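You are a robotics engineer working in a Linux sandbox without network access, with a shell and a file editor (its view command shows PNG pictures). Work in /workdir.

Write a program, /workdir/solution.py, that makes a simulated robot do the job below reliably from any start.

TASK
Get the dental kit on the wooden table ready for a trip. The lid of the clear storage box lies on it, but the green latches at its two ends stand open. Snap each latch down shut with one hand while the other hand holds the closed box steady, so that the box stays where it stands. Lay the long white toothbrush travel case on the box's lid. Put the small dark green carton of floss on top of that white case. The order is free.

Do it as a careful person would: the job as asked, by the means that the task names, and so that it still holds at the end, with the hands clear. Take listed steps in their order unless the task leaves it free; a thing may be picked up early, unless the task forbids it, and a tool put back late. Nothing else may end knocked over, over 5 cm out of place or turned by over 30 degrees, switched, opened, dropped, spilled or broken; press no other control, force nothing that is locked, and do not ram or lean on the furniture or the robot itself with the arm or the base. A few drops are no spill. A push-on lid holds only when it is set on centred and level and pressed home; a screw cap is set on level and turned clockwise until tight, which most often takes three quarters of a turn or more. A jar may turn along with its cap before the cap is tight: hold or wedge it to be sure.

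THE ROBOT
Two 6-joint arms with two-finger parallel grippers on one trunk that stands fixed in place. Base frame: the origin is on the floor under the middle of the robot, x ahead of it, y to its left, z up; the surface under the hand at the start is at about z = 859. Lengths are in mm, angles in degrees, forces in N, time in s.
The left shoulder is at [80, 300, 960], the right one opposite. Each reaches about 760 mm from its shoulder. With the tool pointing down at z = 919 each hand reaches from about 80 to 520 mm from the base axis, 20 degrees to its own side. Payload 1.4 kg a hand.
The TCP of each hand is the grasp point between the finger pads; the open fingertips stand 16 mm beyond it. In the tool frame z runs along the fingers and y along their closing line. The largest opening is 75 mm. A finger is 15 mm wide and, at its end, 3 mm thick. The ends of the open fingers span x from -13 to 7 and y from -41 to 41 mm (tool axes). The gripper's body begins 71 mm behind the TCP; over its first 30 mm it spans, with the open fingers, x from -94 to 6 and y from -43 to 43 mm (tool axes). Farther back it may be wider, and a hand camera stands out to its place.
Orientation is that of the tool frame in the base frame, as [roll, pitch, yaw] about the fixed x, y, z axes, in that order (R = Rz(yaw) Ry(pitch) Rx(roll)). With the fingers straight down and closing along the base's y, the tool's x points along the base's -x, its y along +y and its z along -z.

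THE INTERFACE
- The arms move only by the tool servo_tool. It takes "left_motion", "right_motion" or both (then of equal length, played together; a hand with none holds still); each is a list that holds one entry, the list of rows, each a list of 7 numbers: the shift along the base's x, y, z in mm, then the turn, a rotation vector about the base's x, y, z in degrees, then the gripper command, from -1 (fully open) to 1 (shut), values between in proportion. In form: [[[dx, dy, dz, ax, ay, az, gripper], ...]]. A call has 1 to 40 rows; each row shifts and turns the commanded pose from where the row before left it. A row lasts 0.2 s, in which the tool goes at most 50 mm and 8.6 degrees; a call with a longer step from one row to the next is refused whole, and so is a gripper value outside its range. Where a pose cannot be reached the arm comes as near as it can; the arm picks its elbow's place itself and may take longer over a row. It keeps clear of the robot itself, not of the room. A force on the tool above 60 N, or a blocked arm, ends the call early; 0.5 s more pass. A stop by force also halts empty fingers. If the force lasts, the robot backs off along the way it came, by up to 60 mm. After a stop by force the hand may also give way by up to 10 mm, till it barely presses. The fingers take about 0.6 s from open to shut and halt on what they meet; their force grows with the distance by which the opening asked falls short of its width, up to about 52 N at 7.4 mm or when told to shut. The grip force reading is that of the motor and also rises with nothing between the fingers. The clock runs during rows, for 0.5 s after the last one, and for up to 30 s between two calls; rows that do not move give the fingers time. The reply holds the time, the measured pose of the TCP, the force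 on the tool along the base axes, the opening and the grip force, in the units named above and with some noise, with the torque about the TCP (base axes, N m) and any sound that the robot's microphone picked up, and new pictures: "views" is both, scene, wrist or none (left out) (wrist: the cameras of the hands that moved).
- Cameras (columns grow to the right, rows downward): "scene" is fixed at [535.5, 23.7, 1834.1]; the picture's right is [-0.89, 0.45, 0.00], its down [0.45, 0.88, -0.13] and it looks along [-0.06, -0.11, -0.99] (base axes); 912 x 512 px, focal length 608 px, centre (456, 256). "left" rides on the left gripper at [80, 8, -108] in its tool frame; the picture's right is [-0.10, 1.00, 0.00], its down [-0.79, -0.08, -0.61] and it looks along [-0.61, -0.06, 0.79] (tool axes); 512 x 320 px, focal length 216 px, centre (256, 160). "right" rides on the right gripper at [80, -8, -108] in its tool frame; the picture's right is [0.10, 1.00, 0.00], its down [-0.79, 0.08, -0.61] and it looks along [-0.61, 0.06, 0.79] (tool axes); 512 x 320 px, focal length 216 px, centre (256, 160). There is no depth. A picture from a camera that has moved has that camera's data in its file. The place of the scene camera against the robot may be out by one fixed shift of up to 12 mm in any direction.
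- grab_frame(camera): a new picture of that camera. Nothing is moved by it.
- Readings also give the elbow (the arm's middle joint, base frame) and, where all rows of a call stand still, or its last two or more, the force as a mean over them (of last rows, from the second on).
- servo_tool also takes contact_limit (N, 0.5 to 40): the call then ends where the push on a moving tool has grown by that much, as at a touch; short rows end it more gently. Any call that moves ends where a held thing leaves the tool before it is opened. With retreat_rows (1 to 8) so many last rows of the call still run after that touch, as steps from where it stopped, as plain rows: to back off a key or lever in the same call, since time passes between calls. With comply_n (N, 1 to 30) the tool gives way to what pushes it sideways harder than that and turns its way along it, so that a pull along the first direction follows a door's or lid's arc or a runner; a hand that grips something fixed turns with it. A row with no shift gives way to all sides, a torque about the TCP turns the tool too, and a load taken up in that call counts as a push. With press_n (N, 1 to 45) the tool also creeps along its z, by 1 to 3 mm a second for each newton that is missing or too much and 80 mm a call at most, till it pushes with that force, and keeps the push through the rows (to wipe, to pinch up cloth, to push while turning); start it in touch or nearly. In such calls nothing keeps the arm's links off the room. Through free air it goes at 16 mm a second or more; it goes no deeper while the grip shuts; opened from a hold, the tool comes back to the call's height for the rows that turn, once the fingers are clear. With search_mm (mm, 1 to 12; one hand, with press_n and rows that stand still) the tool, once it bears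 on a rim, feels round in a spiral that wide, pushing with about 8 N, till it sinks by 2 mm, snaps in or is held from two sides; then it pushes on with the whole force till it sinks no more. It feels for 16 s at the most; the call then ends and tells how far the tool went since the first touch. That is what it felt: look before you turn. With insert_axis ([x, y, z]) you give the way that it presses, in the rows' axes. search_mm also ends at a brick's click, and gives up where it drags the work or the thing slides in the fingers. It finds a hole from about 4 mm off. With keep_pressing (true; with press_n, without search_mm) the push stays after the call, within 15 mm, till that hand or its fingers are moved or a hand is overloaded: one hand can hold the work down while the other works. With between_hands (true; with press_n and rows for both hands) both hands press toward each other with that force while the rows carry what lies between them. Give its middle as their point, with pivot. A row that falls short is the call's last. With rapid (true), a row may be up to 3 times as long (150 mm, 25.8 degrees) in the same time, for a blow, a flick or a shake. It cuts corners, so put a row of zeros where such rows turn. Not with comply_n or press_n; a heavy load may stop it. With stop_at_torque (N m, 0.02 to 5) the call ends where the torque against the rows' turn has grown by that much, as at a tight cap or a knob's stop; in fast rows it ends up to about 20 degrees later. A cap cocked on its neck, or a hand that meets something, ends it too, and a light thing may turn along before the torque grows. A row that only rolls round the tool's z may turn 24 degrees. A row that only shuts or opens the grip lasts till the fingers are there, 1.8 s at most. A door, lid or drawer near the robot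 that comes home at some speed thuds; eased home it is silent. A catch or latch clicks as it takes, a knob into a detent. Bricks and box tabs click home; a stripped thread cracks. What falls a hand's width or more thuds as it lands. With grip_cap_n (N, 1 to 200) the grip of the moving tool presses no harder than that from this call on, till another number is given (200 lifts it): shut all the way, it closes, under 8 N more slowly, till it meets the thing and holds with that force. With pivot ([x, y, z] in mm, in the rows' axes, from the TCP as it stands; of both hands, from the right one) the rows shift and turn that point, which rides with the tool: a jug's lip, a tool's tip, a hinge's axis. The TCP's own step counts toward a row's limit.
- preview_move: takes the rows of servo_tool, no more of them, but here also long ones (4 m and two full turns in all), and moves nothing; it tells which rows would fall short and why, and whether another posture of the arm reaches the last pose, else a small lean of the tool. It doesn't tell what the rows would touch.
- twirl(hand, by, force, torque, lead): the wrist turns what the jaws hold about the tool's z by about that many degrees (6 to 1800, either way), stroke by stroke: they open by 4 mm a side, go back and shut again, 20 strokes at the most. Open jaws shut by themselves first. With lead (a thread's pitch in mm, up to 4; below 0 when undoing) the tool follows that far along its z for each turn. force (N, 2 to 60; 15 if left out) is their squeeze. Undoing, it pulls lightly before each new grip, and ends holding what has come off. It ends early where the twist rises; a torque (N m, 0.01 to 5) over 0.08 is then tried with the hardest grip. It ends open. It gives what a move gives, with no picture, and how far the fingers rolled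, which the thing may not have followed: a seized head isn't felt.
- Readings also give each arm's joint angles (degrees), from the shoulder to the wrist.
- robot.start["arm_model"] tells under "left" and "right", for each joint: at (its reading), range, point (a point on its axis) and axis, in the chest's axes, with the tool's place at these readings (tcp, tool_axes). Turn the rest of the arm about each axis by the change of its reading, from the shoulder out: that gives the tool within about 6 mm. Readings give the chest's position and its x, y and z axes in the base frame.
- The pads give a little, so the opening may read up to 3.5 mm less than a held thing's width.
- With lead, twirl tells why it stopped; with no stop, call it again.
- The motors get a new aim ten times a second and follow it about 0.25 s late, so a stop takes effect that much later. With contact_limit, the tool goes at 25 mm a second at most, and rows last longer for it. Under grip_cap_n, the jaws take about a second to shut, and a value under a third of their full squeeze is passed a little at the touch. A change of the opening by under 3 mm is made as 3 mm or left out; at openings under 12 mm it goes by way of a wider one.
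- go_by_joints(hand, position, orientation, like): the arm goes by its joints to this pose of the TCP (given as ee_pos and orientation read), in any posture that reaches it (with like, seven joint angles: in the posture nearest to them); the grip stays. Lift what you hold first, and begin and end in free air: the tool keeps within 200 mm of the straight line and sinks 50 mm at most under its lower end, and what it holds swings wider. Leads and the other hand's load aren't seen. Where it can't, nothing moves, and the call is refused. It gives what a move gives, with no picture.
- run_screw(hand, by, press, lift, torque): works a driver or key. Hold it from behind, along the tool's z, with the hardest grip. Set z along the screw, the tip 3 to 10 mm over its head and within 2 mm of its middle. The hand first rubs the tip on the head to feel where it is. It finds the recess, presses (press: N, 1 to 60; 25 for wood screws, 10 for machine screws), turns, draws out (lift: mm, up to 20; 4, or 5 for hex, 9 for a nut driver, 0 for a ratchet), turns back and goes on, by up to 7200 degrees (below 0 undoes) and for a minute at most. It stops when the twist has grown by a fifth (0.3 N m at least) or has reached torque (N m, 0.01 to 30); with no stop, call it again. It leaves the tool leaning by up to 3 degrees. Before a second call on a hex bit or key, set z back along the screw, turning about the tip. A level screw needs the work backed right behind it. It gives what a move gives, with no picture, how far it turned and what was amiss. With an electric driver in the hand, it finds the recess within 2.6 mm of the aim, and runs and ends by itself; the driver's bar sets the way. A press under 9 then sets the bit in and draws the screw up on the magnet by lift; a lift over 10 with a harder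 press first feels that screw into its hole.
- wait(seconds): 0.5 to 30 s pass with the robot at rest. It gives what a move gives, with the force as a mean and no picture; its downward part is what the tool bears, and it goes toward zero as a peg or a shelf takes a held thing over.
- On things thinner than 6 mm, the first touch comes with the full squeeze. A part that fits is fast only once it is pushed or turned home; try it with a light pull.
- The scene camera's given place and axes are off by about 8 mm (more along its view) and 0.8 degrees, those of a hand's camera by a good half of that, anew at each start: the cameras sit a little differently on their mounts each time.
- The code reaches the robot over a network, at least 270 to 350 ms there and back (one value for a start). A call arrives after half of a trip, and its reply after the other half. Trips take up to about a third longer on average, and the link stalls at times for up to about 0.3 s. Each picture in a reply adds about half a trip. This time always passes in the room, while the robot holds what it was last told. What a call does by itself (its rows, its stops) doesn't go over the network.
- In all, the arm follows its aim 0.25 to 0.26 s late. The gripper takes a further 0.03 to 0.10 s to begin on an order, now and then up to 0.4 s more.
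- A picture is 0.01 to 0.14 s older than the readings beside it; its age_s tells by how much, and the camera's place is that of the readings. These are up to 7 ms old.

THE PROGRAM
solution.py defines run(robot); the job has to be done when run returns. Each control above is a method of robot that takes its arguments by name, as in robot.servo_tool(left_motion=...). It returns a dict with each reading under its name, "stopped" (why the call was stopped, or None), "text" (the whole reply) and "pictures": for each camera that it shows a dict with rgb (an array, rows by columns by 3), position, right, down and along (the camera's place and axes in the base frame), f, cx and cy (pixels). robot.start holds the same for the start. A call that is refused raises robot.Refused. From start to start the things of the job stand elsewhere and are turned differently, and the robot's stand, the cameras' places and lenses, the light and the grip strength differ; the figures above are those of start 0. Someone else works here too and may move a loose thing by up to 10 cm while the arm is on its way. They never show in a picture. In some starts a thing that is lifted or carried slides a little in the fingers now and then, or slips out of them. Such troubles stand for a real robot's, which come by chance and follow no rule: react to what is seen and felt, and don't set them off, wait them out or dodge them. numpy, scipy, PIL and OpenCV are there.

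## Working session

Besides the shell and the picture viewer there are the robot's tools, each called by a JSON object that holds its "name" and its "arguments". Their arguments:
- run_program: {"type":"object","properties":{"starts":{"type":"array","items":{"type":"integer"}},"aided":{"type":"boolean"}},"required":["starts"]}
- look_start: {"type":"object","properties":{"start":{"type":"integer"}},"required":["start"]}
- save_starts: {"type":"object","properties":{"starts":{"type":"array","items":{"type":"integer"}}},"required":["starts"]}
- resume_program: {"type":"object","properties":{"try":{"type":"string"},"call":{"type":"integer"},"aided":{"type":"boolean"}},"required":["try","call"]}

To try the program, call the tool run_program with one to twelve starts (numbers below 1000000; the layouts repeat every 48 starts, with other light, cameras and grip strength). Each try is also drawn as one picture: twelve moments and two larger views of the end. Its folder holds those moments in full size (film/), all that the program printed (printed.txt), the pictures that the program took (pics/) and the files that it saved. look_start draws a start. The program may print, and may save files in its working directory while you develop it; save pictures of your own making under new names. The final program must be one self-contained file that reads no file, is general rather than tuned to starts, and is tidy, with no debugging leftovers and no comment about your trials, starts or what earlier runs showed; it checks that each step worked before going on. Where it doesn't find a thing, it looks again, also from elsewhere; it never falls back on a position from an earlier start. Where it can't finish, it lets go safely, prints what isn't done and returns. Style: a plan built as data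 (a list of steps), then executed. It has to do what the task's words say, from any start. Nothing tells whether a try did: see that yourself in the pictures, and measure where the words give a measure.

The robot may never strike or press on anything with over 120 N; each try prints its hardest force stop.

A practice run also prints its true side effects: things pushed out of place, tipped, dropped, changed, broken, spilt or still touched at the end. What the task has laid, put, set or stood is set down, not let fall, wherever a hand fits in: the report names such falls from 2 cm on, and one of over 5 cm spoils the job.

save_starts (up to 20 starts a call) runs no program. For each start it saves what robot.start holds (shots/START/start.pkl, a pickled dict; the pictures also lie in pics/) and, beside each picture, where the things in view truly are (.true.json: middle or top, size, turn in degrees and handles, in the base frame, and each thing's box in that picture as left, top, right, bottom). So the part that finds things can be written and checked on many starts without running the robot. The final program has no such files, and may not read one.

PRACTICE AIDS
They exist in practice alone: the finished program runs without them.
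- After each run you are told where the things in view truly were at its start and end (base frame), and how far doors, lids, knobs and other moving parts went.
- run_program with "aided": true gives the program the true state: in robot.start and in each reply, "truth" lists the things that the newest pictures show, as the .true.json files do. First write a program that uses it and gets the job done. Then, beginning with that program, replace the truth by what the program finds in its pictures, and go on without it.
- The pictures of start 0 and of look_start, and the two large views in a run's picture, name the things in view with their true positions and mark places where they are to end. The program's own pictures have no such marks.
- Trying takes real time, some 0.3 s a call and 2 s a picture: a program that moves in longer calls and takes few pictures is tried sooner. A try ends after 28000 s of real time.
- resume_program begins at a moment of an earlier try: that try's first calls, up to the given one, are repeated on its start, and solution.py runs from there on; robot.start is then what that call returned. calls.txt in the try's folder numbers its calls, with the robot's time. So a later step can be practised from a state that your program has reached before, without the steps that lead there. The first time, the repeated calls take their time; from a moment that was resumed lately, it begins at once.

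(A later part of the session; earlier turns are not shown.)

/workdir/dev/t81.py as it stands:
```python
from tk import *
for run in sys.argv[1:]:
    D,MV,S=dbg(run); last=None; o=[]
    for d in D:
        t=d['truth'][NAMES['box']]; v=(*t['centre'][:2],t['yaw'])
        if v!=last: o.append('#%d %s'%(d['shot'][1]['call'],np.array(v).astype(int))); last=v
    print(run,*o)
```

```bash
cd /workdir && cat dev/lat.sh && sh dev/lat.sh 076:47 076:44 076:42
```

```text
cd /workdir; for r in "$@"; do echo "=== $r"; sed -n '/^shut_latch/,/^put/p' runs/$(echo $r | sed 's/:/_start/')/log.txt | grep -E 'plan l|push|force |TROUBLE|^   #|latches|Error' | grep -v 'ended early' | sed -E 's/ +/ /g; s/\[ /[/g; s/([0-9])\.[0-9]?([] ])/\1\2/g; s/ \]/]/g; s/; the commanded pose is now the measured one.*\x27stopped[^\x27]*\x27//; s/ push (#[0-9]+) (\[[^]]*\]) \[[^]]*\] (\[[^]]*\]).*/ -> \1 \2 \3/; s/ #[0-9]+ None \[.heard: click.\]/ CLICK/; s/ force//' | cut -c1-150 | awk '/^ 0\./||/CLICK/{printf "%s",$0;next}{print}'; (cd dev; python3 t81.py $r); done
=== 076:47
 plan latch A right left 0 [25 -36 161 -4] [-35 -2 47 -4 -90]
 0.19 [0 -8 -2] [0 3 -26] -> #30 [-4 9 -26] [-3 -85 -0]
 0.19 [0 -18 -4] [0 11 -38] -> #31 [-5 7 -28] [-3 -86 -1]
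 0.19 [0 -26 -5] [0 19 -36] CLICK -> #32 [-6 3 -29] [-2 -85 -1]
 latches 0 92
 plan latch B right left -1 [77 -24 19 20] [-10 -22 83 19 -178]
 0.19 [0 -8 -2] [0 2 -29] -> #55 [18 -3 -26] [16 -185 -8]
 0.19 [0 -18 -4] [0 9 -47] -> #56 [18 -5 -27] [16 -186 -8]
 0.19 [0 -26 -5] [0 18 -44] -> #57 [18 -6 -29] [15 -187 -8]
 0.24 [0 -12 -2] [0 2 -41] -> #58 [19 -6 -29] [15 -188 -8]
 0.24 [-1 -31 -6] [1 20 -43] -> #59 [18 -8 -31] [15 -189 -8]
 0.24 [0 -31 -6] [1 21 -43] -> #60 [18 -9 -33] [14 -190 -8]
 0.24 [-1 -31 -6] [1 21 -43] -> #61 [18 -10 -34] [14 -191 -8]
 0.29 [0 -14 -3] [0 2 -42] -> #62 [18 -11 -35] [14 -191 -9]
 0.34 [0 -16 -3] [0 2 -43] -> #63 [17 -12 -35] [14 -192 -8]
 0.39 [0 -19 -4] [0 2 -43] -> #64 [17 -13 -38] [14 -193 -8]
 0.44 [0 -21 -4] [0 2 -43] -> #65 [17 -14 -37] [13 -194 -8]
 0.49 [0 -24 -5] [0 2 -43] -> #66 [16 -20 -39] [13 -199 -8]
 0.49 [-1 -42 -8] [1 27 -39] -> #67 [6 -55 -52] [-13 -164 -8]
TROUBLE the hold on the box slips #67
 plan latch B right left 0 [64 -16 -34 10] [-6 -20 90 10 -172]
 0.19 [0 -8 -2] [2 3 -31] -> #93 [12 15 -19] [11 -180 -7]
 0.19 [0 -18 -4] [3 11 -46] -> #94 [12 15 -18] [12 -181 -7]
 0.19 [0 -26 -5] [3 19 -44] -> #95 [12 14 -19] [11 -181 -7]
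 0.24 [0 -12 -2] [3 2 -46] -> #96 [13 14 -18] [9 -182 -8]
 0.29 [0 -14 -3] [3 2 -46] -> #97 [12 12 -19] [11 -182 -7]
 0.29 [0 -33 -7] [3 22 -42] CLICK -> #98 [12 8 -22] [11 -184 -7]
 latches 11 -6
076:47 #0 [ 519   65 -104] #39 [ 520   65 -104] #77 [ 469  101 -114] #105 [ 465  102 -114]
=== 076:44
 plan latch A left right 1 [-77 -15 -23 -22] [8 -17 148 -23 -176]
 0.19 [0 -8 -2] [0 2 -31] -> #31 [-21 10 -19] [-19 -180 -2]
 0.19 [0 -18 -4] [0 9 -47] -> #32 [-22 10 -20] [-20 -181 -3]
 0.19 [0 -26 -5] [0 18 -44] CLICK -> #33 [-22 6 -21] [-19 -181 -2]
 latches 0 88
 plan latch B left right 0 [-22 -30 -166 3] [32 -0 -39 -2 -92]
 0.19 [-1 -8 -2] [0 3 -26] -> #55 [4 9 -26] [-3 -92 3]
 0.19 [-1 -18 -4] [1 10 -39] -> #56 [4 7 -26] [-5 -94 3]
 0.19 [-2 -26 -5] [5 21 -41] -> #57 [4 6 -26] [-4 -94 2]
 0.24 [-1 -11 -2] [3 4 -42] -> #58 [4 5 -26] [-5 -95 2]
 0.29 [-1 -14 -3] [3 4 -42] -> #59 [7 0 -26] [-4 -100 3]
 0.29 [-3 -33 -7] [3 23 -24] CLICK -> #60 [15 -12 -28] [-3 -109 3]
 latches 1 0
076:44 #0 [486 -89  96] #40 [485 -88  96] #67 [497 -83  92]
=== 076:42
 plan latch A left right 0 [-24 -21 120 -0] [35 -20 -80 -50 -220]
 0.19 [-2 -8 -2] [1 4 -18] -> #30 [-9 7 -29] [-53 -221 -1]
 0.19 [-3 -18 -4] [2 12 -29] -> #31 [-11 5 -33] [-52 -222 0]
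 0.24 [-2 -11 -2] [1 5 -27] -> #32 [-11 4 -33] [-53 -223 -1]
 0.29 [-2 -14 -3] [1 6 -28] -> #33 [-12 3 -32] [-53 -223 -1]
 0.34 [-3 -16 -3] [1 7 -28] -> #34 [-13 2 -33] [-53 -225 -1]
 0.34 [-4 -26 -5] [3 16 -30] CLICK -> #35 [-15 -2 -35] [-53 -224 -1]
 latches 0 91
 plan latch B right left 0 [34 -27 -83 4] [-24 -15 111 15 -185]
 0.19 [1 -8 -2] [0 3 -29] -> #61 [3 4 -28] [20 -185 -6]
 0.19 [2 -18 -4] [-1 9 -46] -> #62 [5 1 -33] [20 -186 -6]
 0.19 [2 -26 -5] [-1 18 -44] CLICK -> #63 [6 -2 -36] [20 -186 -6]
 latches 0 1
076:42 #0 [ 619  191 -175] #42 [ 618  186 -174] #71 [ 618  187 -174]
```

```bash
cd /workdir && cat src/d_job.py
```

```text
# ---------------------------------------------------------------- the job

class Job:
    """The steps of the plan. Each checks its own result and raises Trouble if that is not right."""

    def __init__(self, robot):
        self.body = Body(robot)
        self.world = self.body.world
        self.planner = Planner(self.world)
        self.troubles = Trouble, robot.Refused
        self.done, self.unseen, self.taken_at = set(), set(SIZES), {}
        self.lookouts = iter(LOOKOUTS * ATTEMPTS)
        # How the push and the hold are changed after a latch has failed to shut.
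        self.deeper, self.slant = dict.fromkeys(LATCH_END, 0), dict.fromkeys(LATCH_END, 0)

    def travel(self, hand, goal, step=35):
        body = self.body
        body.follow(hand, self.planner.route(hand, body.true(hand), goal, body.openings[hand],
                                             body.true(OTHER[hand]))[1:], step)

    def bring(self, hand, goal, opening):
        """Take an empty hand somewhere with its fingers as narrow as may be, and set their opening."""
        self.body.fingers(hand, min(opening, self.body.aim[hand]), grip_cap_n=NO_CAP)
        self.travel(hand, goal)
        if opening > self.body.aim[hand]:
            self.body.fingers(hand, opening)

    def shift(self, hand, goal, within=None):
        """Move a hand a short way to a place, turning it only as far as its reach needs."""
        arm, start = self.body.arms[hand], self.body.true(hand)
        tcp, axes = arm.pose(start)

        def cost(q):
            there, turned = arm.pose(q)
            return (norm(there - goal) / 2) ** 2 + 100 * ((turned - axes) ** 2).sum((1, 2)) + self.planner.strain(hand, q)

        end = minimise(cost, start, np.full(6, 2 + norm(goal - tcp) / 3), 1500, 12)[0]
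        self.body.follow(hand, np.linspace(start, end, 4)[1:], 18, within)

    def rise(self, hand, height):
        """Lift a hand while drawing it back along its fingers."""
        tcp, axes = self.world.tool(hand, self.body.joints)
        self.shift(hand, tcp + height * unit(Z - axes[:, 2]))

    def parked(self, hand):
        return norm(self.body.joints[hand] - PARKED) < 5

    def park(self, *hands):
        for hand in hands:
            if not self.parked(hand):
                self.travel(hand, PARKED + self.world.joint_error(hand))

    def look(self, hand, name, close_up):
        """Take a picture in which a thing must be found, where it was or anywhere else.
        Close up it may be hard to make out; the fingers then have to tell."""
        shot = self.body.shoot(hand)
        seen = self.world.observe(shot, [name])[name]
        if seen or (close_up and seen is None):
            return
        if not self.world.find(name, shot) and not close_up:
            raise Trouble(f"the {name} is not seen where it was")

    def view(self, hand, points, distance, seen_from=()):
        self.travel(hand, self.planner.view(hand, points, self.body.true(OTHER[hand]), distance, seen_from))
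        return self.body.shoot(hand)

    def search(self, *needed):
        """See all things with the scene camera; for a needed one that it misses, look over the table with the hands."""
        def take_in(shot):
            seen = self.world.observe(shot, self.unseen)
            from_below = sorted(self.unseen, key=lambda name: (len(RAISED.get(name, ())), name))
            self.unseen -= {name for name in from_below if seen.get(name) or self.world.find(name, shot)}

        self.park(*HANDS)
        self.unseen = set(SIZES)
        take_in(self.body.shoot("scene"))
        while self.unseen.intersection(needed):
            spot = next(self.lookouts, None)
            if not spot:
                raise Trouble(f"the {min(self.unseen.intersection(needed))} is nowhere to be seen")
            hand = "left" if spot[1] > 0 else "right"
            self.park(OTHER[hand])
            take_in(self.view(hand, [*spot, self.world.top("table")] + BRICK * [200, 200, 0], 330))

    def need(self, *names):
        if self.unseen.intersection(names):
            self.search(*names)

    def survey(self):
        """Find the things, and show them to each hand from two sides, which measures that arm's errors too."""
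        world = self.world
        for hand in HANDS:
            if not self.parked(hand):
                self.rise(hand, 130)
        self.search("box", *CARRIED)
        for hand, arm in self.body.arms.items():
            name = min(CARRIED, key=lambda name: norm(world.block(name)[0] - arm.base))
            latch = min(LATCH_END, key=lambda latch: norm(world.hinge(latch)[0] - arm.base))
            points = np.vstack([placed(BRICK * size, origin, axes)
                                for origin, axes, size in (world.block(name), world.plate(latch, 90))])
            eyes = []
            for _ in range(4):
                shot = self.view(hand, points, 270, eyes)
                seen = world.observe(shot, [name])
                eyes.append(world.camera(shot)[0])
                for other in SIZES:
                    if other not in seen or (other == name and not seen[name]):
                        world.find(other, shot)
                if len(eyes) > 1 and seen["box"]:
                    break
            self.park(hand)

    def stroke(self, way, *end):
        return self.planner.latch_stroke(way.pusher, way.latch, way.finger, way.push, *end)

    def hold_box(self, way):
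        """Bring the pusher over the latch and set the holder down on the lid."""
        body, world, planner = self.body, self.world, self.planner
        if planner.arm_gap(way.pusher, self.stroke(way), body.true(way.holder)).min() < 50:
            self.park(way.holder)
        self.bring(way.pusher, self.stroke(way)[0], 75 * abs(way.finger))
        seen = [world.observe(body.shoot(way.pusher), ["box"])["box"]]
        self.bring(way.holder, planner.lid_touch(way.holder, way.latch, way.hold)[0], 0)
        for hand in (way.holder, way.pusher):
            if hand == way.pusher:
                body.follow(hand, self.stroke(way)[1], 12)
            seen.append(world.observe(body.shoot(hand))["box"])
            if False in seen[-2:] and True not in seen[-2:]:
                raise Trouble("the box is not seen where it was")
        body.follow(way.holder, planner.lid_touch(way.holder, way.latch, way.hold)[1:], 10)
        for force in (7, 16):
            body.drive(body.pressing(way.holder, 0, -force * Z), 10)

    def start_latch(self, way):
        """Take the open latch down out of its detent, bearing on it harder if it holds the fingertip up."""
        body, arm = self.body, self.body.arms[way.pusher]
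        _, above, touch, past = self.stroke(way)[:4]
        body.follow(way.pusher, above, 12, within=4)
        body.follow(way.pusher, [touch, past], 5)
        for force in (*DETENT_PUSHES, None):
            if body.place(way.pusher)[2] < arm.pose(past)[0][2] + 9:
                return
            if force:
                body.drive(body.pressing(way.pusher, way.finger, -force * Z), 8, rest=1, and_back=True)
        raise Trouble("the latch does not fold")

    def fold_latch(self, way):
        """Fold the latch on till the fingertip lies against it, anew if that is too near the hinge."""
        body, arm = self.body, self.body.arms[way.pusher]
        depth = np.interp(-leaning(way.push)[2, 2], (0, 1), PUSH_DEPTHS) + self.deeper[way.latch]
        height = arm.pose(self.stroke(way, depth)[-1])[0][2]
        depth -= over(arm.pose(self.stroke(way)[3])[0][2] - body.place(way.pusher)[2])
        for count in range(3):
            if count:
                body.follow(way.pusher, self.stroke(way)[3], 8)
            body.follow(way.pusher, self.stroke(way, depth, 2)[4:], 3)
            too_high = body.place(way.pusher)[2] - height
            if too_high < 3 or body.clicked:
                return
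            depth += min(too_high - 1, 5)

    def latch_forces(self, way, strength, utmost, table_grip):
        """The pusher's and the holder's force, along one line so that the box is not turned. The holder
        bears down as hard as it can, and takes as much of the push as the table's grip does not."""
        body, axes = self.body, self.world.hinge(way.latch)[1]
        aside, apart, _ = (body.tip(way.pusher, way.finger) - body.tip(way.holder, 0)) @ axes
        line = unit(axes @ [np.clip(aside / apart, -0.2, 0.2), 1, 0])
        push = -strength * (line + 0.2 * Z)
        push /= max(1, body.wind_up(way.pusher, way.finger, push) / utmost)
        for down in range(HOLD_FORCE, 10, -1):
            against = np.clip(-push @ line / down - table_grip, 0, 1.5 * PAD_GRIP)
            hold = down * (against * line + self.slant[way.latch] - Z)
            if norm(hold) <= HOLD_FORCE * min(utmost, 1) and body.wind_up(way.holder, 0, hold) < min(utmost, 0.94):
                break
        return push, hold

    def push_latch(self, way, strength, utmost, table_grip):
        """One push with both hands. Tells whether the holder was moved, whose force then leans against that."""
        body, before = self.body, self.body.tip(way.holder, 0)
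        push, hold = self.latch_forces(way, strength, utmost, table_grip)
        lasting = (strength, utmost) == PUSHES[0]
        try:
            body.drive(body.pressing(way.pusher, way.finger, push, utmost) | body.pressing(way.holder, 0, hold, utmost),
                       15, rest=3, and_back=not lasting)
        except Trouble:
            if not body.clicked:
                raise
        crept = (body.tip(way.holder, 0) - before) * [1, 1, 0]
        if lasting or body.clicked or norm(crept) < 2.5:
            return False
        self.slant[way.latch] -= 0.1 * unit(crept)
        if norm(crept) > 12:
            raise Trouble("the hold on the box slips")
        return True

    def snap_latch(self, way):
        """Lean on the folded latch and give it ever harder pushes till it clicks. Before a push that asks
        too much of the holder's pads, gentle ones try out how much more the table bears."""
        body, axes = self.body, self.world.hinge(way.latch)[1]
        shut = body.arms[way.pusher].pose(self.stroke(way)[-1])[0]
        table_grip, at_its_limit, places = TABLE_GRIP, False, []
        for strength, utmost in PUSHES:
            while places and not at_its_limit and not body.clicked and table_grip < PAD_GRIP:
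                hold = self.latch_forces(way, strength, utmost, table_grip)[1] @ axes
                if hold[1] < -hold[2] * PAD_GRIP:
                    break
                table_grip += 0.05
                at_its_limit = self.push_latch(way, HOLD_FORCE * table_grip, 1, table_grip)
            if not body.clicked:
                self.push_latch(way, strength, utmost, table_grip)
            if body.clicked:
                return
            places.append(body.place(way.pusher) @ axes)
            aside, _, up = places[-1] - places[0]
            if up > 6 or abs(aside) > 20:
                self.deeper[way.latch] += 3
                raise Trouble("the finger slides off the latch")
            if len(places) == len(PUSHES) - 1:
                self.deeper[way.latch] += -4 if (shut - body.place(way.pusher)) @ axes[:, 1] > 6 else 3
        raise Trouble("the latch has not clicked")

    def leave_latch(self, way):
        """Ease off with both hands; take the pusher out and up, farther out if the latch catches it; let the box go."""
        body, outward = self.body, self.world.hinge(way.latch)[1][:, 1]
        body.drive(body.pressing(way.pusher, way.finger, 0 * Z) | body.pressing(way.holder, 0, -16 * Z), 20)
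        touch = body.arms[way.pusher].pose(self.stroke(way)[-1])[0]
        for room in (12 if way.latch in self.done else 22, 30, 42):
            self.shift(way.pusher, touch + room * outward, within=4)
            self.shift(way.pusher, touch + room * outward + 60 * Z)
            if body.place(way.pusher)[2] > touch[2] + 42:
                break
        body.follow(way.holder, self.planner.lid_touch(way.holder, way.latch, way.hold)[::-1], 15)
        self.world.doubt("box", (2, 2, 0, 0, 0, 1))

    def shut_latch(self, latch):
        """One hand holds the box by its lid while the other folds the latch down and pushes till it clicks."""
        world = self.world
        if latch in self.done:
            return
        self.need("box")
        way = self.planner.latching(latch)
        self.hold_box(way)
        try:
            self.start_latch(way)
            self.fold_latch(way)
            if not self.body.clicked:
                self.snap_latch(way)
            self.done.add(latch)
        finally:
            world.assume(world.at[latch], *((0, 2) if latch in self.done else (30, 30)))
            self.leave_latch(way)
        self.check_shut(latch)

    def check_shut(self, *latches):
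        """Look at latches that have clicked, since one that springs back open clicks too."""
        self.park(*HANDS)
        afresh = deepcopy(self.world)
        afresh.find("box", self.body.shoot("scene"))
        for latch in latches:
            if afresh.get(latch)[0] > 60:
                self.done.discard(latch)
                self.world.assume(self.world.at[latch], 90, 10)
                raise Trouble("a latch stands open")

    def lies_on(self, name, target):
        """Whether a thing is believed to lie well inside the top of another."""
        origin, axes, size = self.world.block(target)
        offset = abs((self.world.block(name)[0] - origin) @ axes)[:2]
        return self.world.things[name].support == target and bool((offset < size[:2] * [0.3, 0.38]).all())

    def check_held(self, hand, name):
        _, axes, size = self.world.block(name)
        if not (self.body.holds(hand) and -7 < self.body.openings[hand] - size[abs(axes[1]).argmax()] < ASKEW[name]):
            raise Trouble(f"the {name} is not squarely between the fingers")

    def reach_for(self, name, target):
        """Bring open fingers round a thing in a way that suits its target, looking on the way.
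        Returns the hand, or None if the thing has been moved meanwhile."""
        body, world, planner = self.body, self.world, self.planner
        origin, axes, size = world.block(name)
        ways = [(hand, quarter) for hand, arm in body.arms.items() for quarter in range(4)
                if size[1 - quarter % 2] < 60 and arm.side * origin[1] < 120]
        (cost, row), hand, quarter = min(((planner.transfer(hand, name, target, quarter), hand, quarter)
                                          for hand, quarter in ways), key=lambda way: way[0][0])
        if cost > 1000:
            raise Trouble(f"the {name} cannot be reached")
        grip, opening = planner.grip(name, quarter, row)
        self.park(OTHER[hand])
        self.bring(hand, planner.taking(hand, name, grip)[0], opening)
        for stage in range(3):
            if stage:
                body.follow(hand, planner.taking(hand, name, grip)[1:stage + 1], 10, within=2)
            self.look(hand, name, close_up=stage == 2)
            place, turn, shape = world.block(name)
            if norm(place - origin) > 8 or norm(np.cross(turn[0], axes[0])) > 0.1 or abs(shape[2] - size[2]) > 4:
                if stage:
                    self.rise(hand, 50)
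                return None
            origin = place
        return hand

    def pick(self, name, target):
        """Take a thing and lift it; returns the hand."""
        body, world = self.body, self.world
        for count in range(5):
            hand = self.reach_for(name, target)
            if hand:
                break
            if name == "case" and not count:    # a hand's camera may not have its ends in view
                self.park(*HANDS)
                world.find(name, body.shoot("scene"))
        else:
            raise Trouble(f"the {name} does not stay in one place")
        _, axes, size = world.block(name)
        square = abs(world.tool(hand, body.joints)[1][:, 1] @ axes)
        self.taken_at[hand] = body.true(hand), world.things[name].support
        world.hold(name, hand, body.joints)
        if name in FRAIL and square.max() > np.cos(np.radians(4)):
            body.pinch(hand, size[square.argmax()])
        else:       # this grip follows a thing that is taken askew and settles later
            body.fingers(hand, 0, grip_cap_n=GRIP_FORCE[name])
        self.check_held(hand, name)
        self.shift(hand, body.place(hand) + 12 * Z)
        body.follow(hand, self.planner.getting_clear(hand, body.true(hand), body.openings[hand], 40), 14)
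        self.check_held(hand, name)
        return hand

    def release(self, hand, name, support):
        """Open the fingers from a thing that stands on its support, and draw the hand back."""
        body, world = self.body, self.world
        origin, axes, _ = world.block(name, None, body.joints)
        world.lay(name, support, origin, heading(axes[:, 1]) - 90, 4)
        body.fingers(hand, body.openings[hand] + 22)
        self.rise(hand, 60)

    def put(self, name, target):
        """Carry a thing over its target, lower it there and let go."""
        body, world, planner = self.body, self.world, self.planner
        self.need(name, target)
        if name in self.done and self.lies_on(name, target):
            return
        if target != "box" and not self.lies_on(target, "box"):
            raise Trouble(f"the {target} is not in its place")
        hand = self.pick(name, target)

        def above(*heights):
            return planner.lowering(hand, name, target, row, heights)

        shot = body.shoot("scene")
        if world.observe(shot, [target])[target] is False:
            world.find(target, shot)
        row = planner.setting(hand, name, target)
        self.travel(hand, above(35)[0], 22)
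        self.check_held(hand, name)
        world.observe(body.shoot(hand), [name])
        body.follow(hand, above(12), 6, within=2)
        world.observe(body.shoot(hand), [name])
        self.check_held(hand, name)
        body.follow(hand, above(10, -3), 4)
        self.check_held(hand, name)
        self.release(hand, name, target)
        self.done.add(name)
        self.search(name, target)
        if not self.lies_on(name, target):
            raise Trouble(f"the {name} does not lie well on the {target}")

    def withdraw(self):
        """With the hands parked, see once more that everything is as asked."""
        self.search("box", *CARRIED)
        self.check_shut(*LATCH_END)
        for name, target in (entry["args"] for entry in PLAN if entry["step"] == "put"):
            if not self.lies_on(name, target):
                raise Trouble(f"the {name} is not on the {target}")

    def make_safe(self):
        """After trouble: stop pressing, put back what is still held, and take the hands away."""
        body, world = self.body, self.world
        body.drive({hand: [body.joints[hand]] for hand in HANDS}, 15, rest=4)
        for hand, arm in body.arms.items():
            name = next((name for name, thing in world.things.items() if thing.support == hand), None)
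            if name:
                grasp, support = self.taken_at[hand]
                tcp, axes = arm.pose(grasp)
                if body.holds(hand) and norm(arm.pose(body.true(hand))[0] - tcp) > 8:
                    self.travel(hand, arm.solve(tcp + 15 * (Z - axes[:, 2]), axes), 20)
                    body.follow(hand, grasp, 5)
                self.release(hand, name, support)
            elif not self.parked(hand):
                self.rise(hand, 60)
        self.park(*HANDS)

    def attempt(self, step, *args):
        """Try a step a few times, making safe and looking afresh in between; returns what stood in its way."""
        for count in range(ATTEMPTS):
            self.planner.wariness = min(15 * count, 30)
            try:
                return step(*args)
            except self.troubles as trouble:
                last, self.unseen = trouble, set(SIZES)
            for _ in range(ATTEMPTS):
                with suppress(*self.troubles):
                    self.make_safe()
                    break
        return last


def run(robot):
    job = Job(robot)
    for _ in range(PASSES):
        troubles = {entry["goal"]: job.attempt(getattr(job, entry["step"]), *entry.get("args", ())) for entry in PLAN}
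        if not any(troubles.values()):
            return
    for goal, trouble in troubles.items():
        if trouble:
            print(f"Not done: {goal} ({trouble})")
```

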